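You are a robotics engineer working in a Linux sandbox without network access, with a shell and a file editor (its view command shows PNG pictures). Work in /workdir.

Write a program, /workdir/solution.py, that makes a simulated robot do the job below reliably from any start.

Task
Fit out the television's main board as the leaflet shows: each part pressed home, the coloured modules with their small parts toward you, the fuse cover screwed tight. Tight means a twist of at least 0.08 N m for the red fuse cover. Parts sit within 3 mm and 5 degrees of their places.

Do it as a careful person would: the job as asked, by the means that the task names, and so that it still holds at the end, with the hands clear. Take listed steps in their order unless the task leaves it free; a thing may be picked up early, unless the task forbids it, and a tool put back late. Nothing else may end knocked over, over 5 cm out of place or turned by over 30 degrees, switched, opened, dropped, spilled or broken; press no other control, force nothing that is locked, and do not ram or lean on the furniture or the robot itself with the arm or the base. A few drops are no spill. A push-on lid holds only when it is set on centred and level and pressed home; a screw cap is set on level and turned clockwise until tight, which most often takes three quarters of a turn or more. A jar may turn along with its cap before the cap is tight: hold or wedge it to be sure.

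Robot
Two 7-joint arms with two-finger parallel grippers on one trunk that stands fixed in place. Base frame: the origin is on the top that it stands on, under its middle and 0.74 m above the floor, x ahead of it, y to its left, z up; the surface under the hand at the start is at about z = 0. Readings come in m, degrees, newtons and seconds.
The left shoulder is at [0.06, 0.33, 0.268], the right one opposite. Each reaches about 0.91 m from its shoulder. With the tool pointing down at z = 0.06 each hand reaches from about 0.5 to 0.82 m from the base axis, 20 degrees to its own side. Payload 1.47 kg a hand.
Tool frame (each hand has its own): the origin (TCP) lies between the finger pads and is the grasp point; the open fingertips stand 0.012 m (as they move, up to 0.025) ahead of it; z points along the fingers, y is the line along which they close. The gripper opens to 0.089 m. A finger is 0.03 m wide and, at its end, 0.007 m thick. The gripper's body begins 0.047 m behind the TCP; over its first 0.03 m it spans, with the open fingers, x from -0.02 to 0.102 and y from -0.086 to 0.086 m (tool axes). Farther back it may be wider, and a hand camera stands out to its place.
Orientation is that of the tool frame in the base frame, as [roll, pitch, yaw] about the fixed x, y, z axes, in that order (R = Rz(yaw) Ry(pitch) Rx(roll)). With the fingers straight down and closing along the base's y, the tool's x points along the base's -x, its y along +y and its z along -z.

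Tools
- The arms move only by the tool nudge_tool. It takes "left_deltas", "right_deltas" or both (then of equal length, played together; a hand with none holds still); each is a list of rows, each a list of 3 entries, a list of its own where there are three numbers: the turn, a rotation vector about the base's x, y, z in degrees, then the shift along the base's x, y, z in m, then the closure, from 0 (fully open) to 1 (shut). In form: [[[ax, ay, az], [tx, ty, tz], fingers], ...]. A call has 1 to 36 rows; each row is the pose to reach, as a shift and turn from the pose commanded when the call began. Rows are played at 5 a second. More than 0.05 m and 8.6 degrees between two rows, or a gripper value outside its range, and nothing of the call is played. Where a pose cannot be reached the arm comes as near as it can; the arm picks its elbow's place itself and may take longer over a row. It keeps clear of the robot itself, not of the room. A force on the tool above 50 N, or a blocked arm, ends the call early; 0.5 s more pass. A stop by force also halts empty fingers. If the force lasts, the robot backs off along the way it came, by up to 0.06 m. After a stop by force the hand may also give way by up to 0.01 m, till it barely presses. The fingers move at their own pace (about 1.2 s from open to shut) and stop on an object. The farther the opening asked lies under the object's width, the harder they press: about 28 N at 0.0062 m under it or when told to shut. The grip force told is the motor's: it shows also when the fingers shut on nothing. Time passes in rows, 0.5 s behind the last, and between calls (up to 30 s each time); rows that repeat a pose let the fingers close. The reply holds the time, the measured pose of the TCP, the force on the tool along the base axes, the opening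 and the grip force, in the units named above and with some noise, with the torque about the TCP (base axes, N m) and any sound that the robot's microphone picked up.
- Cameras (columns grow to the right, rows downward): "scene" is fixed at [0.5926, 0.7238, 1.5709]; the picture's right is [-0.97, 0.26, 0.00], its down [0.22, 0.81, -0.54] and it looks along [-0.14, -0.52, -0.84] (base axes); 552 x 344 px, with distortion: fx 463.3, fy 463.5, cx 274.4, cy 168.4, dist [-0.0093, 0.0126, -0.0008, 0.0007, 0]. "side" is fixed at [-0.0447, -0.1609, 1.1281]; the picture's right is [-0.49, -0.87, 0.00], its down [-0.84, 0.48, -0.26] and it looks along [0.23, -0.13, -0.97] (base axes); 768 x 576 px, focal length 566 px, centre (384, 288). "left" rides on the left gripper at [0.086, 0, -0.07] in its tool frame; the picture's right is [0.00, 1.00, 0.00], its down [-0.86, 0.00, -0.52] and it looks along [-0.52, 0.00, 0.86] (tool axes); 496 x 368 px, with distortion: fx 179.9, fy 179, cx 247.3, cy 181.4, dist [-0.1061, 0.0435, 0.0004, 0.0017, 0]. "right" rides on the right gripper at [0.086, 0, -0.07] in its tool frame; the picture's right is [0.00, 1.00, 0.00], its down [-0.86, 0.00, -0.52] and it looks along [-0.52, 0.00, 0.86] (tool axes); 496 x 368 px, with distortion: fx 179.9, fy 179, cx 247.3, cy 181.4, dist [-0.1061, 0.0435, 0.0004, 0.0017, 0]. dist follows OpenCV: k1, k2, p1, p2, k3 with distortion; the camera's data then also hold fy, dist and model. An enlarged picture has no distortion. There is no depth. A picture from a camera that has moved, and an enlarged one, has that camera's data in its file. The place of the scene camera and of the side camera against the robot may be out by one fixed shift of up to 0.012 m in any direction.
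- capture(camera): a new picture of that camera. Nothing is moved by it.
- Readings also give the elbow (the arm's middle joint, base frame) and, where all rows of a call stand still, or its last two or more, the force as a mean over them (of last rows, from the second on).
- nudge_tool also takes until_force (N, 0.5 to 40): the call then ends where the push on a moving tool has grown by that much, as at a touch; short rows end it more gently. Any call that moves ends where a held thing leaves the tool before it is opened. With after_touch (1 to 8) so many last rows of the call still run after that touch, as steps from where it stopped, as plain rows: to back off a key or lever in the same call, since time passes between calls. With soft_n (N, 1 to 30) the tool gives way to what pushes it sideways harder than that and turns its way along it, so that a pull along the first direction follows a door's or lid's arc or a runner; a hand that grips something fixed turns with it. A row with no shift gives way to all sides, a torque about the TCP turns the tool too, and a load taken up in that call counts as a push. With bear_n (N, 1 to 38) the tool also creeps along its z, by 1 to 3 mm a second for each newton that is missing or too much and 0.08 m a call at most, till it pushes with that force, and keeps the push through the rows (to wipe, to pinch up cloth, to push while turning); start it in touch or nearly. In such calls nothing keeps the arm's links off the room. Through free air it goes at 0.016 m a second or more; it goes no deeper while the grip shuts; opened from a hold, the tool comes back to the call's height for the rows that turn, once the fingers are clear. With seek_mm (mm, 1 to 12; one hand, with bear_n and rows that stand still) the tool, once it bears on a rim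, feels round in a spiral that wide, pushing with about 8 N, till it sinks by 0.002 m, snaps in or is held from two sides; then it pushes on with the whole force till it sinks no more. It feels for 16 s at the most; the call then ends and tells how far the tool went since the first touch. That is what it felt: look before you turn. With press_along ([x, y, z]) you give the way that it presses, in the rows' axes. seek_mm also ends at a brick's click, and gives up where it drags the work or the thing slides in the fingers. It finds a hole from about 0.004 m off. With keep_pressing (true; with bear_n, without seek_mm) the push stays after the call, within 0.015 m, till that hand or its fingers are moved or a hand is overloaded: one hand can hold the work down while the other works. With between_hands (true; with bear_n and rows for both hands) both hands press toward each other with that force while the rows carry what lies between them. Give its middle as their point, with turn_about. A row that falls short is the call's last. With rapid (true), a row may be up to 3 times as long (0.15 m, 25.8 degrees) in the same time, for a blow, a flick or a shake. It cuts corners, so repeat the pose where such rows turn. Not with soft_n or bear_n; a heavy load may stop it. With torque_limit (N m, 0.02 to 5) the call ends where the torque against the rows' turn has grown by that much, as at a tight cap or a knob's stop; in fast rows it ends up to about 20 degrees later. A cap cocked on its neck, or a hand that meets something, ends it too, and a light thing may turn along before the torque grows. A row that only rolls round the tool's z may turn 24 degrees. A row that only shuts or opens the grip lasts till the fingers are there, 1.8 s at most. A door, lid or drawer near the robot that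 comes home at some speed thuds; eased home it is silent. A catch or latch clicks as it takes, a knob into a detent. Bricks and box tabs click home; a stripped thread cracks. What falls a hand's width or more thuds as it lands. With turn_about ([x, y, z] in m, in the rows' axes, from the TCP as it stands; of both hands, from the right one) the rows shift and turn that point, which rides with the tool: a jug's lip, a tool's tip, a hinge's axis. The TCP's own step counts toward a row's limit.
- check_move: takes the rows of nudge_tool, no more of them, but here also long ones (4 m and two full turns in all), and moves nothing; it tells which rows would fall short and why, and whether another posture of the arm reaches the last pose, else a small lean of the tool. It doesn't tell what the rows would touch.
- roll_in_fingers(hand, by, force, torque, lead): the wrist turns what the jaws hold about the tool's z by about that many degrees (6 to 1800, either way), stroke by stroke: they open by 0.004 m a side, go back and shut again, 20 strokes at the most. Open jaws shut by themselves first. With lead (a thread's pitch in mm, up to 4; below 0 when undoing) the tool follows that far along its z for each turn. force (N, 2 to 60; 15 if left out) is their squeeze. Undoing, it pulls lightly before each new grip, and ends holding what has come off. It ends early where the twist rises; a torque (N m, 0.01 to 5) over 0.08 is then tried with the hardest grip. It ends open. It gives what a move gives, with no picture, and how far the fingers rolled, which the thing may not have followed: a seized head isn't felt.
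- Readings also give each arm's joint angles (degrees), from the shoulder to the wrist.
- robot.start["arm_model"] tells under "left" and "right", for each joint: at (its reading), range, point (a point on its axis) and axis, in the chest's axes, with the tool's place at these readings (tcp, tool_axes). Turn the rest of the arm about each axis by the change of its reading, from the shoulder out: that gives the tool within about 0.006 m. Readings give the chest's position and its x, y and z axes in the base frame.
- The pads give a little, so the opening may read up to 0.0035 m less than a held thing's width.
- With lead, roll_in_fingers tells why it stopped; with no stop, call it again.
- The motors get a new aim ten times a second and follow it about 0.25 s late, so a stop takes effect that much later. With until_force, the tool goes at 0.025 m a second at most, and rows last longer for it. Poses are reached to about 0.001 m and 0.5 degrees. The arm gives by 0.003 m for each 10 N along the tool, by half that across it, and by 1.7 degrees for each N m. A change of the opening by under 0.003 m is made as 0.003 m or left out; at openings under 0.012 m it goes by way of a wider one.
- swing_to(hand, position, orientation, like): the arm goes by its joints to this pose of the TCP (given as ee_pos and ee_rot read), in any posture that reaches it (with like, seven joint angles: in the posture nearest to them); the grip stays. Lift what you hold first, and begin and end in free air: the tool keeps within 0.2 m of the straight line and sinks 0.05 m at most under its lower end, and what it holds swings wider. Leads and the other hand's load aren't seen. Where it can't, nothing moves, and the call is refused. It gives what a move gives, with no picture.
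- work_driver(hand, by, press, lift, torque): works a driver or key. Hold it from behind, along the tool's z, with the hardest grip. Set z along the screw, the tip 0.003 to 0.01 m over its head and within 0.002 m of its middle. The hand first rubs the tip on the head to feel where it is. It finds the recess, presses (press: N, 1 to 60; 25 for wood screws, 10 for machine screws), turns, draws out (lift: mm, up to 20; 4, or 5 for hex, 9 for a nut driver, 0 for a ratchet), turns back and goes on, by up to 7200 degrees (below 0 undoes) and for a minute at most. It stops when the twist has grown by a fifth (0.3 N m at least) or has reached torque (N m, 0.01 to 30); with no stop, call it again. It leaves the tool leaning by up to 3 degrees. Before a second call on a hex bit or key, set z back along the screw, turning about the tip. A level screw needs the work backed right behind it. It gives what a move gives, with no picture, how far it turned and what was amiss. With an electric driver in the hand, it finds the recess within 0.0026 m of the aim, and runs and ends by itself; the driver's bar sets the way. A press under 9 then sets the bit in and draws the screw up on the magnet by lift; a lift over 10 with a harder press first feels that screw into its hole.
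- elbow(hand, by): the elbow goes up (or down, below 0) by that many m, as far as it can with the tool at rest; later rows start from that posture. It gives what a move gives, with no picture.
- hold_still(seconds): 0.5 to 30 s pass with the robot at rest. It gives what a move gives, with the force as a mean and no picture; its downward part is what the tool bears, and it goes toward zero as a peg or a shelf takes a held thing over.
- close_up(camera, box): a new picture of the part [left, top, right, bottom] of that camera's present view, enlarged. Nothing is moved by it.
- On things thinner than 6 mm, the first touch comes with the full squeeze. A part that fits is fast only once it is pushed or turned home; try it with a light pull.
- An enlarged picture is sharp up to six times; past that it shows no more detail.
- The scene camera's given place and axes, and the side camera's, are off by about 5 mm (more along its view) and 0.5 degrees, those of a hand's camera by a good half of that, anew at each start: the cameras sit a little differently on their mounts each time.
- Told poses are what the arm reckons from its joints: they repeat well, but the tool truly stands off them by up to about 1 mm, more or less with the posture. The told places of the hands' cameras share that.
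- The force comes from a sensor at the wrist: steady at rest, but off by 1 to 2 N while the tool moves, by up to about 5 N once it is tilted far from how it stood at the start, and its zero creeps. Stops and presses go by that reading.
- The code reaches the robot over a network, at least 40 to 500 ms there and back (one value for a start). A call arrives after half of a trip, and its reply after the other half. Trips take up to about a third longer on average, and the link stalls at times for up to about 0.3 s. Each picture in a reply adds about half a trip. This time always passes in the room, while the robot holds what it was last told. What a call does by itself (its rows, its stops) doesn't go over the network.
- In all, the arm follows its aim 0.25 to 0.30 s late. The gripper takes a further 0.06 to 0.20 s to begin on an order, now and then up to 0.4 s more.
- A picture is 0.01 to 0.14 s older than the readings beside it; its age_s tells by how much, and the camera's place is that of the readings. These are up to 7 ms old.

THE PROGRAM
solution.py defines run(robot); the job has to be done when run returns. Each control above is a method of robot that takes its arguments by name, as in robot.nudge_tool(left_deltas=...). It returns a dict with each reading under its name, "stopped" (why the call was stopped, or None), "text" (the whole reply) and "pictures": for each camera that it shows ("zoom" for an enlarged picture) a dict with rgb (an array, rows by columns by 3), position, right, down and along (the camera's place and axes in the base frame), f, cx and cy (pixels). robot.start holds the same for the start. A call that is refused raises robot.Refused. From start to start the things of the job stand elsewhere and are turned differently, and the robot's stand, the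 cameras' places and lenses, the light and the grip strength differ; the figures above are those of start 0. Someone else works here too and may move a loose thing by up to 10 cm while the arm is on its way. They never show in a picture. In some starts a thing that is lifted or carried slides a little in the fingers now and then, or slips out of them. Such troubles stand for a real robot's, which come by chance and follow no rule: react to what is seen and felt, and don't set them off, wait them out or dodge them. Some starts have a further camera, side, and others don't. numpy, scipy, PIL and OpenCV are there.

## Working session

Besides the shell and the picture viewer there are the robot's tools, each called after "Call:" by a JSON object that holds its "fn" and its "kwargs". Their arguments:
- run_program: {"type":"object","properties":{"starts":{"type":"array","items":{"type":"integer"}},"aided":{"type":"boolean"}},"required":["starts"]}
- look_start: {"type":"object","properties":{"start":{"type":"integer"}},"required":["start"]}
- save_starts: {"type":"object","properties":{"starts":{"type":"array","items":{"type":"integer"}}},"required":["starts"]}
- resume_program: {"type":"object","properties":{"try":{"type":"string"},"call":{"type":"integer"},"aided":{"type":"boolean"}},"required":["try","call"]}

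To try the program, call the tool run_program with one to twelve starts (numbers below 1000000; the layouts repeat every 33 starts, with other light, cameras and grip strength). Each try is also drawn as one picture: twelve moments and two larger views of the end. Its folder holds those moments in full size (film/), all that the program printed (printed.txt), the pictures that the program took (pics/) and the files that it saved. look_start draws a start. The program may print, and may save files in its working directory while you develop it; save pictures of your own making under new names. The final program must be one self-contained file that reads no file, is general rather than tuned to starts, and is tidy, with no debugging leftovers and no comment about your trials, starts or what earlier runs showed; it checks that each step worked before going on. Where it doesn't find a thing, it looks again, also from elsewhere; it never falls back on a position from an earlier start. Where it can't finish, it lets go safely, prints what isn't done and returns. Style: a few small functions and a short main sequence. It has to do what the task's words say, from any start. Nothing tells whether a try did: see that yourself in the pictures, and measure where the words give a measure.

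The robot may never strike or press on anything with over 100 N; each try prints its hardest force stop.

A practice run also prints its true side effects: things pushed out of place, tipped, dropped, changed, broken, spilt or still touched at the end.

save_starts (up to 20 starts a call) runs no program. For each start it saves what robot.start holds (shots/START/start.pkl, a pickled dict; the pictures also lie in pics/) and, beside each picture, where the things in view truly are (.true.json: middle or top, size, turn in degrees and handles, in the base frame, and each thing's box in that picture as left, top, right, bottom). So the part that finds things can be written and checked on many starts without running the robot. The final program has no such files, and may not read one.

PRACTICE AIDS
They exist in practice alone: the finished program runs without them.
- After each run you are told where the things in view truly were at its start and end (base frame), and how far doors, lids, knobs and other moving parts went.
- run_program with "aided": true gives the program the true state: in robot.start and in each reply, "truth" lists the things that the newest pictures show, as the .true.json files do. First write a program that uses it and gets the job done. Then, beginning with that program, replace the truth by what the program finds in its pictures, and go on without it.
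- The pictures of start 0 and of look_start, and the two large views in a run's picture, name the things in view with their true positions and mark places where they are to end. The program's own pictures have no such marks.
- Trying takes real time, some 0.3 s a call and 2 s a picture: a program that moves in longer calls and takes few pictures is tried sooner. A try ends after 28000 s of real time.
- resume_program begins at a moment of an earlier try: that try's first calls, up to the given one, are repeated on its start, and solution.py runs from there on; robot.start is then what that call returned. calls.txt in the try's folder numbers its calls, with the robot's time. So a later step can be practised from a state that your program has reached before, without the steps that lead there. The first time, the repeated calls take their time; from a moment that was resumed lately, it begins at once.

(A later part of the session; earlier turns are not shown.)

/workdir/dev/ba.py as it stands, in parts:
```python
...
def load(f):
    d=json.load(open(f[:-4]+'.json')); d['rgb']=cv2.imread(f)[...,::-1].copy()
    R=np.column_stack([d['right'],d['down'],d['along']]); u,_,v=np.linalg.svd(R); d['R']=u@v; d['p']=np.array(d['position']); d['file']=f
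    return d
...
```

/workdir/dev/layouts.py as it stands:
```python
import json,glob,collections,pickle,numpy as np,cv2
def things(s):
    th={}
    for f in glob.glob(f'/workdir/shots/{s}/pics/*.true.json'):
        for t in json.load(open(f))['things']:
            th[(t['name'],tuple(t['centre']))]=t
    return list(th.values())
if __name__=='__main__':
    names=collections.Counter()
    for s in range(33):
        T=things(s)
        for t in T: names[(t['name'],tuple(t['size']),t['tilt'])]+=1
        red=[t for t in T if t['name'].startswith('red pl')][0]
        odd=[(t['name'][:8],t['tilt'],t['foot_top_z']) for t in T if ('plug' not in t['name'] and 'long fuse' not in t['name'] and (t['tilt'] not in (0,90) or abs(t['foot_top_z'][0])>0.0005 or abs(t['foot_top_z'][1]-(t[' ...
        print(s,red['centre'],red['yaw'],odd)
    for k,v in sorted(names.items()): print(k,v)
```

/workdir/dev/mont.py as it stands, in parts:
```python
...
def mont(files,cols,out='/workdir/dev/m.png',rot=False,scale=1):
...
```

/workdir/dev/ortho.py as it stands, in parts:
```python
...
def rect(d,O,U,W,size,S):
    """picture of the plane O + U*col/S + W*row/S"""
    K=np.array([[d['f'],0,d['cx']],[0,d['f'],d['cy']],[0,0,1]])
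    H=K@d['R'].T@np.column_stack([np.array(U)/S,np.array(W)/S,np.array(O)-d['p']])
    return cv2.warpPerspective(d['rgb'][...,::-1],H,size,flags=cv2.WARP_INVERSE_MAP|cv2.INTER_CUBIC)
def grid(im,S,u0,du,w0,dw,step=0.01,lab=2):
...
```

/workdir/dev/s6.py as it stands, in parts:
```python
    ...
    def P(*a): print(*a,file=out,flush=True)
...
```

```bash
cd /workdir; cut -c1-330 runs/010_start0/log.txt
```

```text
red start 18.1 [-0.2  0.5  8.9] [-0.1  0.1 -0. ] [0. 0. 0.] [ 0.01 -0.01  0.01] [] [([0.382, -0.165, 0.063], -90.0, 1)]
red 1 19.2 [-0.2 -0.1  6.7] [-0.1  0.1 -0.1] [-0.6  0.8  3.6] [0.05 0.04 0.01] [] [([0.382, -0.165, 0.06], -90.0, 0)]
red 2 20.6 [-0.2 -0.8  5.6] [-0.1  0.1 -0. ] [-1.2  1.5  7.5] [0.12 0.06 0.01] [] [([0.382, -0.166, 0.059], -90.0, 0)]
red 3 21.8 [-0.2 -1.1  4.9] [-0.1  0.1 -0. ] [-2.7  5.3 13.9] [0.18 0.12 0.01] [] [([0.382, -0.166, 0.059], -90.0, 0)]
red 4 23.0 [ 0.  -1.1  4.9] [-0.   0.2 -0. ] [-4.3  9.4 21.4] [0.28 0.21 0.  ] [] [([0.382, -0.166, 0.059], -90.0, 1)]
red 5 24.2 [ 0.6 -1.3  5. ] [0.1 0.1 0. ] [-5.1 12.4 28. ] [0.45 0.28 0.  ] [] [([0.383, -0.166, 0.059], -90.0, 2)]
red 6 25.4 [ 1.4 -1.6  3.6] [-0.1 -0.   0.1] [-5.  13.7 32.6] [0.41 0.27 0.01] [] [([0.383, -0.166, 0.058], -90.0, 3)]
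red 7 26.7 [ 1.  -1.8 -1.1] [-0.2 -0.1  0. ] [-4.9 13.5 31.1] [ 0.32  0.23 -0.01] ['heard: snap'] [([0.383, -0.166, 0.054], -90.0, 2)]
red still 27.8 [ 1.  -1.8 -1.1] [-0.2 -0.1  0. ] [-4.9 13.6 31. ] [ 0.31  0.25 -0.01] [] [([0.383, -0.166, 0.054], -90.0, 2)]
red open 30.0 [ 0.8 -1.7 -1.2] [-0.2 -0.1  0. ] [0.1 0.1 0.3] [-0.01  0.01  0.  ] [] [([0.382, -0.166, 0.054], -90.0, 2)]
red up 31.0 [-1.   2.2 50.4] [0.3 0.1 0.1] [-0.1  0.5 -0.2] [-0.05 -0.04  0.  ] [] [([0.382, -0.166, 0.054], -90.0, 2)]
yellow start 45.3 [0.1 0.3 9. ] [ 0.2 -0.1 -0. ] [0. 0. 0.] [-0.08  0.03  0.  ] [] [([0.383, -0.231, 0.062], -90.0, 0)]
yellow bear 47.9 [ 1.7 -1.1  4. ] [0.1 0.1 0. ] [-6.2 11.7 27. ] [ 0.42  0.35 -0.02] [] [([0.383, -0.233, 0.058], -90.0, 3)]
yellow bear 50.5 [ 2.  -1.2  3.9] [0.1 0.  0.1] [-6.2 12.3 28.1] [ 0.39  0.37 -0.01] [] [([0.383, -0.233, 0.058], -90.0, 3)]
yellow bear 53.2 [ 2.  -1.2  3.8] [0.1 0.  0.1] [-6.1 12.  27.8] [0.42 0.37 0.01] [] [([0.383, -0.233, 0.058], -90.0, 3)]
yellow still 54.3 [ 2.  -1.2  3.7] [0.1 0.  0.1] [-5.9 12.  27.8] [0.4  0.38 0.01] [] [([0.383, -0.233, 0.058], -90.0, 3)]
yellow open 56.5 [ 1.5 -1.2  3.8] [ 0.2 -0.  -0. ] [-0.3 -0.7  0.5] [ 0.03 -0.01  0.01] [] [([0.383, -0.233, 0.058], -90.0, 3)]
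yellow up 57.6 [-2.2  1.2 50.6] [-0.  -0.1 -0. ] [-0.2 -0.3  0.5] [-0.02 -0.01  0.  ] [] [([0.383, -0.233, 0.058], -90.0, 3)]
blue start 71.3 [-0.1  0.4  8.9] [-0.  -0.1 -0. ] [0. 0. 0.] [ 0.   -0.02  0.01] [] [([0.382, -0.299, 0.063], -90.0, 0)]
blue bearsoft 73.9 [-0.1  0.2 -1. ] [-0.7 -0.3 -0.1] [-0.8  2.1 26.8] [ 0.12 -0.01  0.03] ['heard: snap'] [([0.382, -0.299, 0.054], -90.0, 1)]
blue bearsoft 76.5 [-0.5  0.3 -1.2] [-0.9 -0.4 -0.1] [-1.   2.2 28.4] [ 0.06 -0.02  0.02] [] [([0.382, -0.299, 0.054], -90.0, 0)]
blue bearsoft 79.1 [-0.5  0.4 -1.3] [-1.1 -0.3 -0.2] [ 0.4 -0.7 28.7] [0.06 0.06 0.04] [] [([0.382, -0.299, 0.054], -90.0, 0)]
blue still 80.1 [-0.5  0.5 -1.3] [-1.3 -0.3 -0.1] [ 1.3 -1.5 26.9] [-0.27 -0.06 -0.03] [] [([0.382, -0.299, 0.054], -90.0, 0)]
blue open 82.5 [-0.5  0.5 -1.3] [-1.3 -0.4 -0.1] [0.  0.1 0.4] [-0.02 -0.03  0.  ] [] [([0.382, -0.299, 0.054], -90.0, 0)]
blue up 83.6 [-3.4  7.4 42.9] [ 1.9  1.1 -0.1] [0.  0.3 0. ] [-0.05 -0.03  0.01] [] [([0.382, -0.299, 0.054], -90.0, 0)]
green start 96.4 [ 0.4 -0.3  9.3] [-0.1 -0.   0.1] [0. 0. 0.] [0.01 0.02 0.01] [] [([0.315, -0.169, 0.063], -90.0, 1)]
green seek 107.3 [4.  2.6 0.5] [-0.9  3.5 -0.1] [-0.5 -0.8  1.4] [ 0.15 -0.11  0.  ] ['the left tool went since the first touch: [0.0036, 0.0032, -0.0052]', 'heard: snap', 'stopped in row 10 (left hand): it sank and bears again, or is held from two sides; the commanded pose is now the measured one'] [([0.317, -0.167, 0.054], -90
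green seek 124.5 [ 4.7  1.5 -0.7] [-0.2  5.1  0.8] [ 5.3 -4.1  5.6] [ 0.04 -0.34 -0.22] ['the left tool went since the first touch: [0.0005, -0.0013, -0.0012]'] [([0.317, -0.168, 0.054], -89.0, 5)]
green still 125.6 [ 4.6  1.6 -0.7] [-0.2  5.1  0.8] [ 5.3 -3.9  5.8] [ 0.02 -0.32 -0.21] [] [([0.317, -0.168, 0.054], -89.0, 5)]
green open 127.8 [ 4.5  1.6 -0.7] [-0.2  5.   0.8] [ 0.  -0.1  0.7] [0.03 0.03 0.01] [] [([0.317, -0.168, 0.054], -90.0, 4)]
green up 128.9 [-4.9  2.6 63.9] [ 0.4  1.  -0.4] [ 0.  -0.1  0.7] [0.04 0.03 0.  ] [] [([0.317, -0.168, 0.054], -90.0, 4)]
white start 142.0 [-0.1  0.   8.8] [ 0.  -0.2 -0. ] [0. 0. 0.] [0.01 0.   0.01] [] [([0.315, -0.245, 0.062], -90.0, 1)]
white 1 143.2 [ 0.5 -0.3  7. ] [0.1 0.1 0.1] [ 1.4 -0.3  2.6] [ 0.   -0.07  0.01] [] [([0.315, -0.245, 0.061], -90.0, 1)]
white 2 144.4 [ 0.5 -0.4  5.9] [0.1 0.1 0. ] [0.2 1.1 5.8] [ 0.12 -0.01  0.01] [] [([0.315, -0.245, 0.059], -90.0, 1)]
white 3 145.8 [ 0.6 -0.5  5.4] [-0.1  0.1 -0. ] [-0.5  1.6  9.5] [0.15 0.06 0.01] [] [([0.315, -0.246, 0.059], -90.0, 1)]
white 4 147.0 [ 0.4 -0.9  4.6] [-0.1  0.2 -0. ] [-0.8  2.8 12. ] [0.21 0.14 0.01] [] [([0.315, -0.246, 0.058], -90.0, 1)]
white 5 148.2 [-0.1 -0.5  4.5] [-0.5 -0.3  0. ] [-1.6  3.8 15.5] [0.2  0.14 0.02] [] [([0.315, -0.246, 0.058], -90.0, 1)]
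white 6 149.4 [ 0.3 -0.7  4.5] [-0.2  0.  -0.1] [-1.8  3.5 18.9] [0.06 0.15 0.03] [] [([0.315, -0.246, 0.058], -90.0, 1)]
white 7 150.6 [ 0.2 -0.6  4.4] [-0.3 -0.1 -0.1] [-1.9  3.7 22.6] [0.14 0.16 0.03] [] [([0.315, -0.246, 0.058], -90.0, 1)]
white 8 151.8 [-0.1  0.1 -0.5] [-0.2 -0.2 -0.2] [-1.4  2.6 20.5] [-0.09  0.04  0.02] ['heard: snap'] [([0.315, -0.245, 0.054], -90.0, 0)]
white 9 153.0 [-0.1  0.1 -0.5] [-0.2 -0.1  0.2] [-1.1  2.9 22.7] [-0.26  0.03 -0.03] [] [([0.315, -0.245, 0.054], -90.0, 0)]
white still 154.0 [-0.1  0.1 -0.5] [-0.2 -0.1  0.2] [-1.3  2.6 22.6] [-0.22  0.    0.  ] [] [([0.315, -0.245, 0.054], -90.0, 0)]
white open 156.2 [-0.2  0.2 -0.5] [-0.2 -0.2  0.2] [0.1 0.  0.4] [0.02 0.   0.01] [] [([0.315, -0.245, 0.054], -90.0, 0)]
white up 157.2 [-1.8  6.5 51.4] [1.5 0.4 0.2] [0.1 0.3 0.2] [-0.03  0.    0.01] [] [([0.315, -0.245, 0.054], -90.0, 0)]
```

```bash
cd /workdir; ls -la --time-style=full-iso runs/010_start0 | head; cat > dev/carve.py <<'EOF'
import sys; sys.path.insert(0,'/workdir/dev')
from ortho import *
from mont import mont
PT=np.array([[0,0,0],[0,0,0],[0,0,.293],[.0525,0,.293],[-.025,0,.6355],[-.025,0,.6355],[-.101,0,.7325]])
AX=np.array([[0,0,1],[0,1,0]]*3+[[0,0,1]],float)
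def frames(q,hand):
    sg=np.array([-1,1,-1,1,-1,1,-1]) if hand=='left' else np.ones(7)
    R=np.eye(3); t=np.array([.06,.33 if hand=='left' else -.33,.268]); out=[(R,t)]
    for j in range(7):
        r=Rot.from_rotvec(AX[j]*np.radians(q[j]*sg[j])).as_matrix(); t=t+R@(PT[j]-r@PT[j]); R=R@r; out.append((R,t))
    return out
if __name__=='__main__':
    D=[pickle.load(open(f'shots/{s}/start.pkl','rb')) for s in range(33)]
    st=0.006
    rng={0:((-.13,.13),(-.13,.13),(-.27,-.09)),1:((-.13,.13),(-.13,.15),(-.13,.09)),2:((-.13,.13),(-.13,.15),(-.09,.22)),3:((-.1,.15),(-.13,.13),(.18,.38)),4:((-.12,.15),(-.15,.15),(.22,.50)),5:((-.14,.1),(-.13,.15),(.45,.71)),6:((-.19,.06),(-.13,.13),(.54,.74)),7:((-.23,.03),(-.12,.12),(.70,.90))}
    out={}
    for hand in ('right','left'):
      T=[]
      for k,r in rng.items():
        g=np.stack(np.meshgrid(*[np.arange(a,b,st) for a,b in r],indexing='ij'),-1); P=g.reshape(-1,3); bad=np.zeros(len(P)); n=np.zeros(len(P))
        for d in D:
            R,t=frames(d[hand+'_joint angles'],hand)[k]; W=P@R.T+t
            for c in ('side','scene'):
                v=d['pictures'][c]
                if 'mask' not in v:
                    im=v['rgb'].astype(float)+1; wh=np.median(im[im.sum(2)>np.percentile(im.sum(2),96)],0); im/=wh
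                    sat=1-im.min(2)/im.max(2); v['mask']=((sat>0.27)&(im.max(2)>0.3))|((im.max(2)<0.42)&(k!=7))
                X=(W-v['position'])@np.array([v['right'],v['down'],v['along']]).T
                u=np.round(X[:,0]/X[:,2]*v['f']+v['cx']).astype(int); w=np.round(X[:,1]/X[:,2]*v['f']+v['cy']).astype(int)
                h_,w_=v['mask'].shape; ok=(u>=0)&(u<w_)&(w>=0)&(w<h_)&(X[:,2]>0.1)
                bad[ok]+=v['mask'][w[ok],u[ok]]; n+=ok
        fr=(bad/np.maximum(n,1)).reshape(g.shape[:3]); out[hand,k]=(g,fr)
      S=1000/0.6
      for ax in (1,0):
        im=np.zeros((int(1.2*S),int(.42*S),3),np.uint8)
        for k in rng:
            g,fr=out[hand,k]; P=g[fr<0.13]; col=[(255,128,128),(128,255,128),(128,128,255),(255,255,100)][k%4]
            for p in np.unique(P[:,[1-ax,2]].round(4),axis=0): cv2.circle(im,(int((p[0]+.24)*S),int((p[1]+.28)*S)),3,col,-1)
        T.append(cv2.rotate(grid(im,S,-.24,1,-.28,1,step=0.02,lab=2),cv2.ROTATE_90_COUNTERCLOCKWISE))
      out[hand]=T
    mont(out['right']+out['left'][1:],1,scale=0.7)
    pickle.dump(out,open('dev/carve.pkl','wb'))
EOF
time python3 dev/carve.py
```

```text
total 1776
drwxr-xr-x  4 agent agent    4096 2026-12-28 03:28:47.135440005 +0000 .
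drwxr-xr-x 10 agent agent    4096 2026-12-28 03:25:47.287448082 +0000 ..
-rw-r--r--  1 agent agent    1597 1970-01-01 00:00:00.000000000 +0000 calls.txt
drwxr-xr-x  2 agent agent    4096 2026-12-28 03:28:47.127440005 +0000 film
-rw-r--r--  1 agent agent 1575090 1970-01-01 00:00:00.000000000 +0000 film.png
-rw-r--r--  1 agent agent  198097 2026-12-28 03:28:40.569942871 +0000 log.pkl
-rw-r--r--  1 agent agent    5731 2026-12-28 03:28:40.127440320 +0000 log.txt
drwxr-xr-x  2 agent agent    4096 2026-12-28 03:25:47.573421006 +0000 pics
-rw-r--r--  1 agent agent     600 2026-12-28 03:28:40.127440320 +0000 printed.txt
numpy/_core/fromnumeric.py:3860: RuntimeWarning: Mean of empty slice.
  return _methods._mean(a, axis=axis, dtype=dtype,
numpy/_core/_methods.py:136: RuntimeWarning: invalid value encountered in divide
  ret = um.true_divide(

real	0m10.281s
user	0m17.708s
sys	0m0.422s
```

View /workdir/dev/m.png

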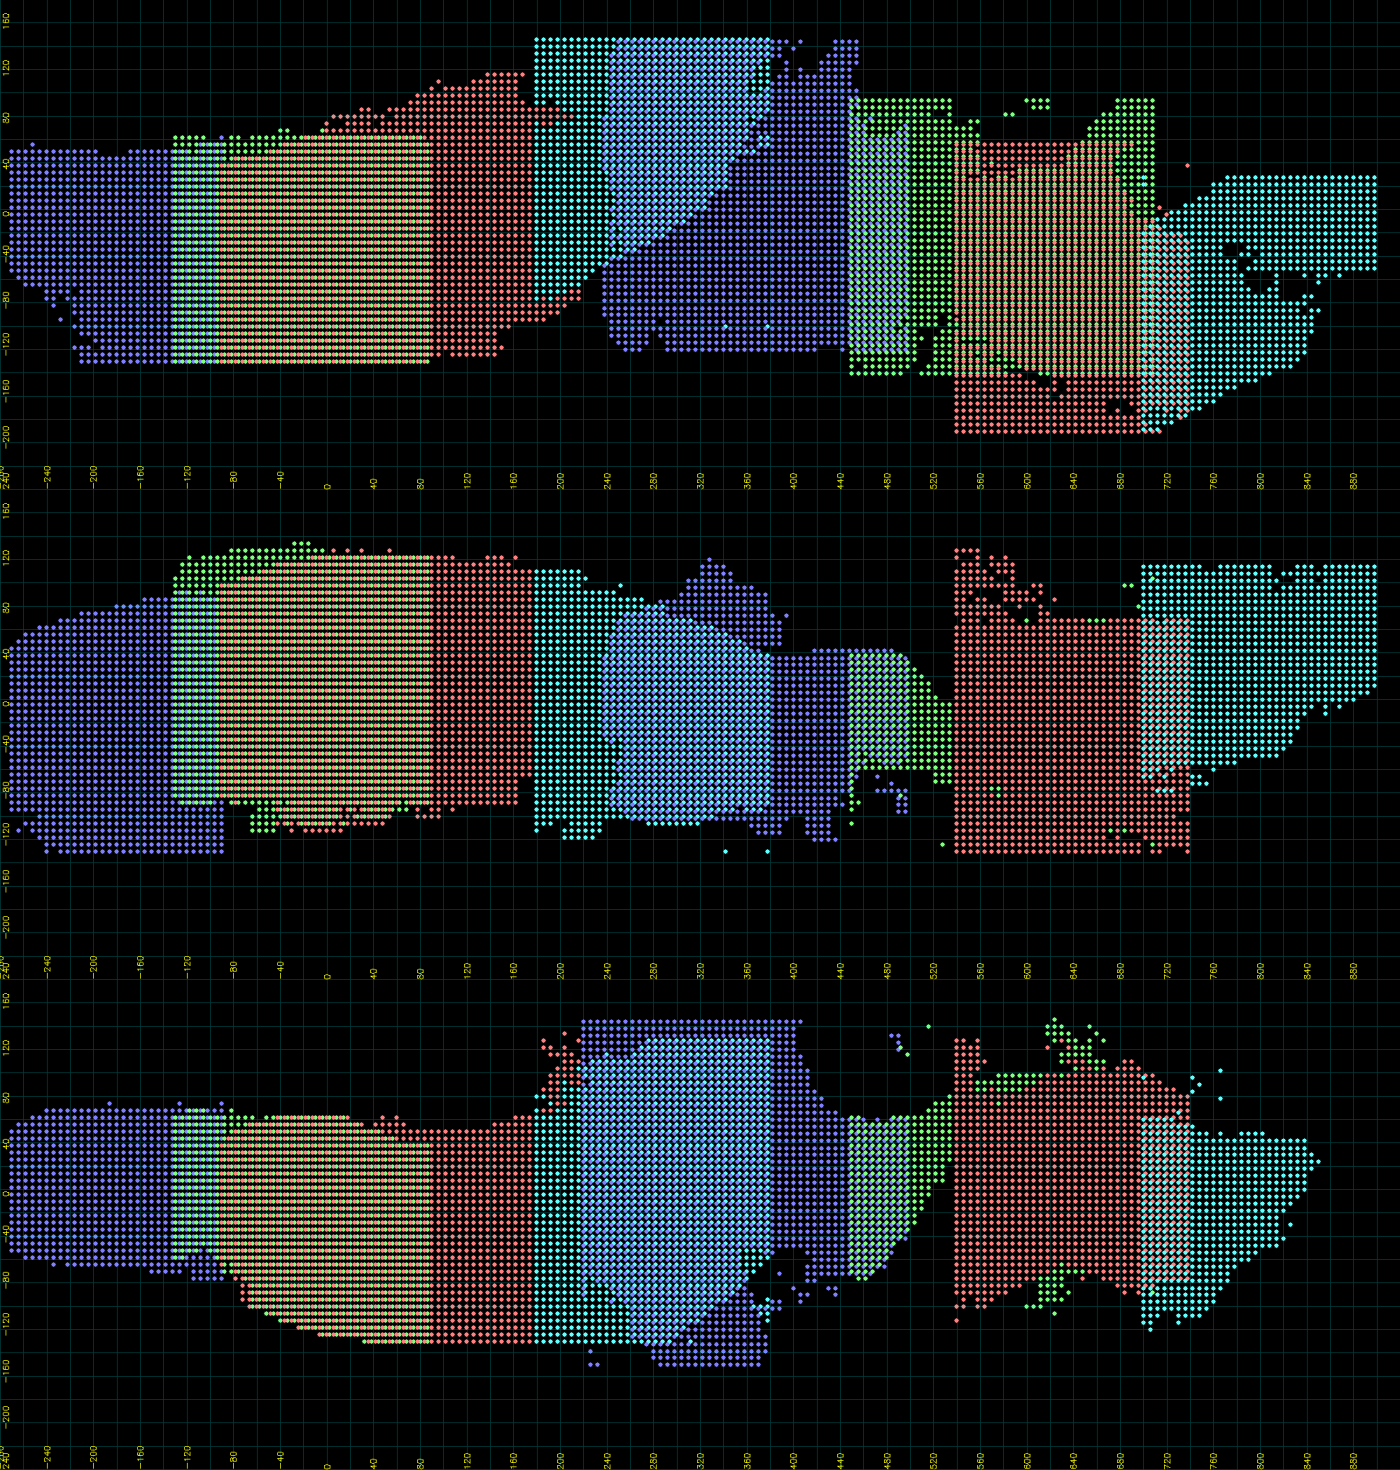

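```bash
cd /workdir; cat > dev/caps.py <<'EOF'
import sys; sys.path.insert(0,'/workdir/dev')
from carve import *
CAPS=[(0,(0,0,-268),(0,0,-110),47),(1,(0,0,-110),(0,0,5),50),
(2,(0,65,0),(0,65,110),50),(2,(0,0,130),(0,0,200),47),
(3,(0,0,200),(52,0,293),47),(4,(52,-60,293),(-25,-50,390),45),(4,(-25,0,400),(-25,0,470),42),
(5,(-25,0,470),(-25,65,560),33),(5,(-25,65,560),(-25,70,635),33),
(6,(-25,40,635),(-25,-15,635),42),(6,(-101,0,610),(-101,0,730),42),(7,(-101,0,740),(-101,0,800),50)]
T=[]
for s,c,box in ((1,'side',(240,50,620,430)),(6,'side',(250,0,740,490)),(11,'side',(380,130,768,576)),(3,'side',(0,0,768,576)),(12,'side',(250,0,768,500)),(2,'side',(0,0,768,400))):
    d=pickle.load(open(f'shots/{s}/start.pkl','rb')); v=d['pictures'][c]; K=2; im=cv2.resize(v['rgb'][...,::-1],None,fx=K,fy=K)
    for hand in ('left','right'):
        Fr=frames(d[hand+'_joint angles'],hand)
        for k,a,b,r in CAPS:
            m=np.zeros(im.shape[:2],np.uint8)
            for p in np.linspace(a,b,12)/1000*[1,-1 if hand=='left' else 1,1]:
                X=np.array([v['right'],v['down'],v['along']])@(Fr[k][0]@p+Fr[k][1]-v['position'])
                if X[2]>0.1: cv2.circle(m,(int((X[0]/X[2]*v['f']+v['cx'])*K),int((X[1]/X[2]*v['f']+v['cy'])*K)),int(r/1000/X[2]*v['f']*K),1,-1)
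            cv2.drawContours(im,cv2.findContours(m,cv2.RETR_EXTERNAL,cv2.CHAIN_APPROX_NONE)[0],-1,[(255,0,0),(0,160,0),(0,0,255),(200,150,0)][k%4],2)
    im=im[box[1]*K:box[3]*K,box[0]*K:box[2]*K]; f=min(620/im.shape[1],520/im.shape[0]); T.append(cv2.resize(im,None,fx=f,fy=f,interpolation=cv2.INTER_AREA))
mont(T,3)
EOF
python3 dev/caps.py
```

```text
(no output)
```

View /workdir/dev/m.png

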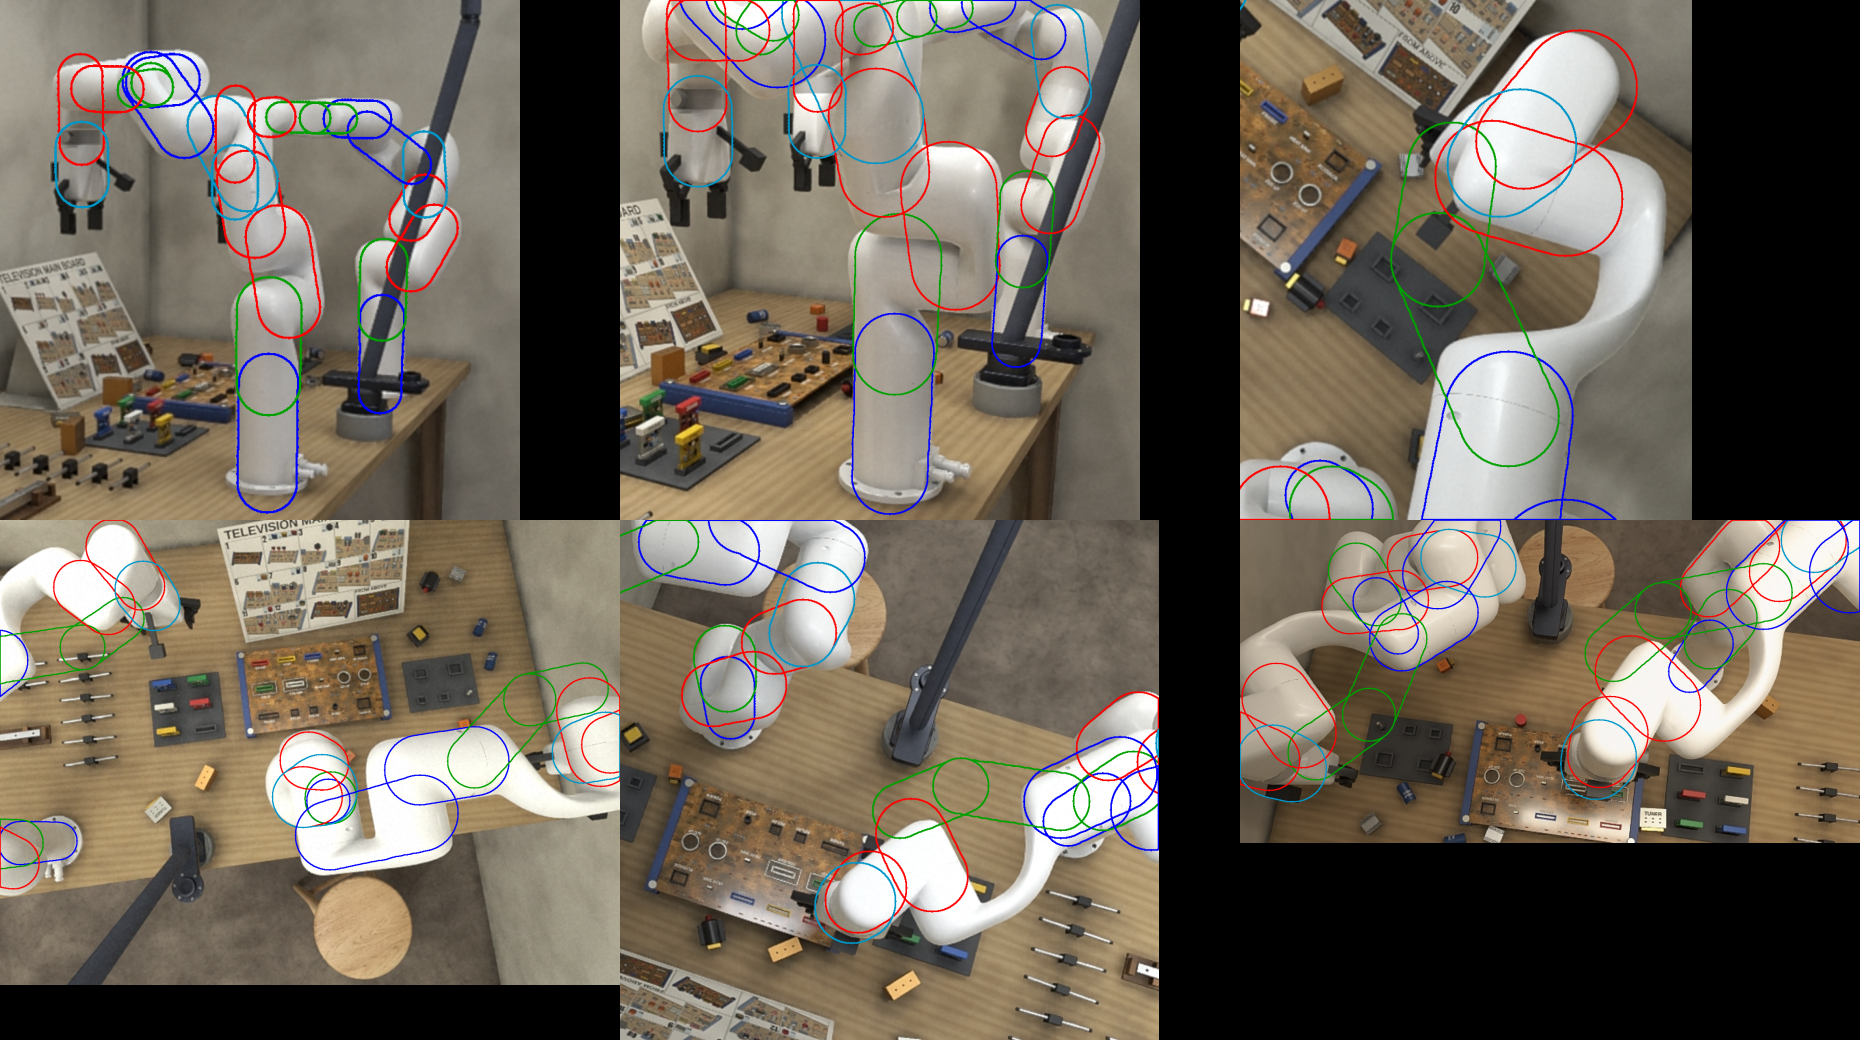

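```bash
cd /workdir; cat > dev/room.py <<'EOF'
import sys; sys.path.insert(0,'/workdir/dev')
from ortho import *
from layouts import things
from mont import mont
def board(s): 
    r=[t for t in things(s) if t['name'].startswith('red pl')][0]['centre']; return np.array([r[0]+0.013,r[1]-0.282,0])
if __name__=='__main__':
    st=[];S=1000
    for s in range(33):
        d=load(f'shots/{s}/pics/000_side.png')
        if d['p'][2]<1: continue
        st.append(rect(d,board(s)+[0.6,1.0,0],[0,-1,0],[-1,0,0],(1800,1100),S))
    st=np.array(st); N=len(st)
    white=(st.min(-1)>170)&(st.max(-1).astype(int)-st.min(-1)<35); st[white]=0
    n=(st.max(-1)==0).sum(0); st.sort(0); idx=np.minimum(n+(N-n)//2,N-1)
    im=np.take_along_axis(st,idx[None,...,None].repeat(3,-1),0)[0]
    cv2.imwrite('dev/m.png',grid(im,S,1.0,-1,0.6,-1,step=0.05,lab=2))
EOF
python3 dev/room.py
```

```text
(no output)
```

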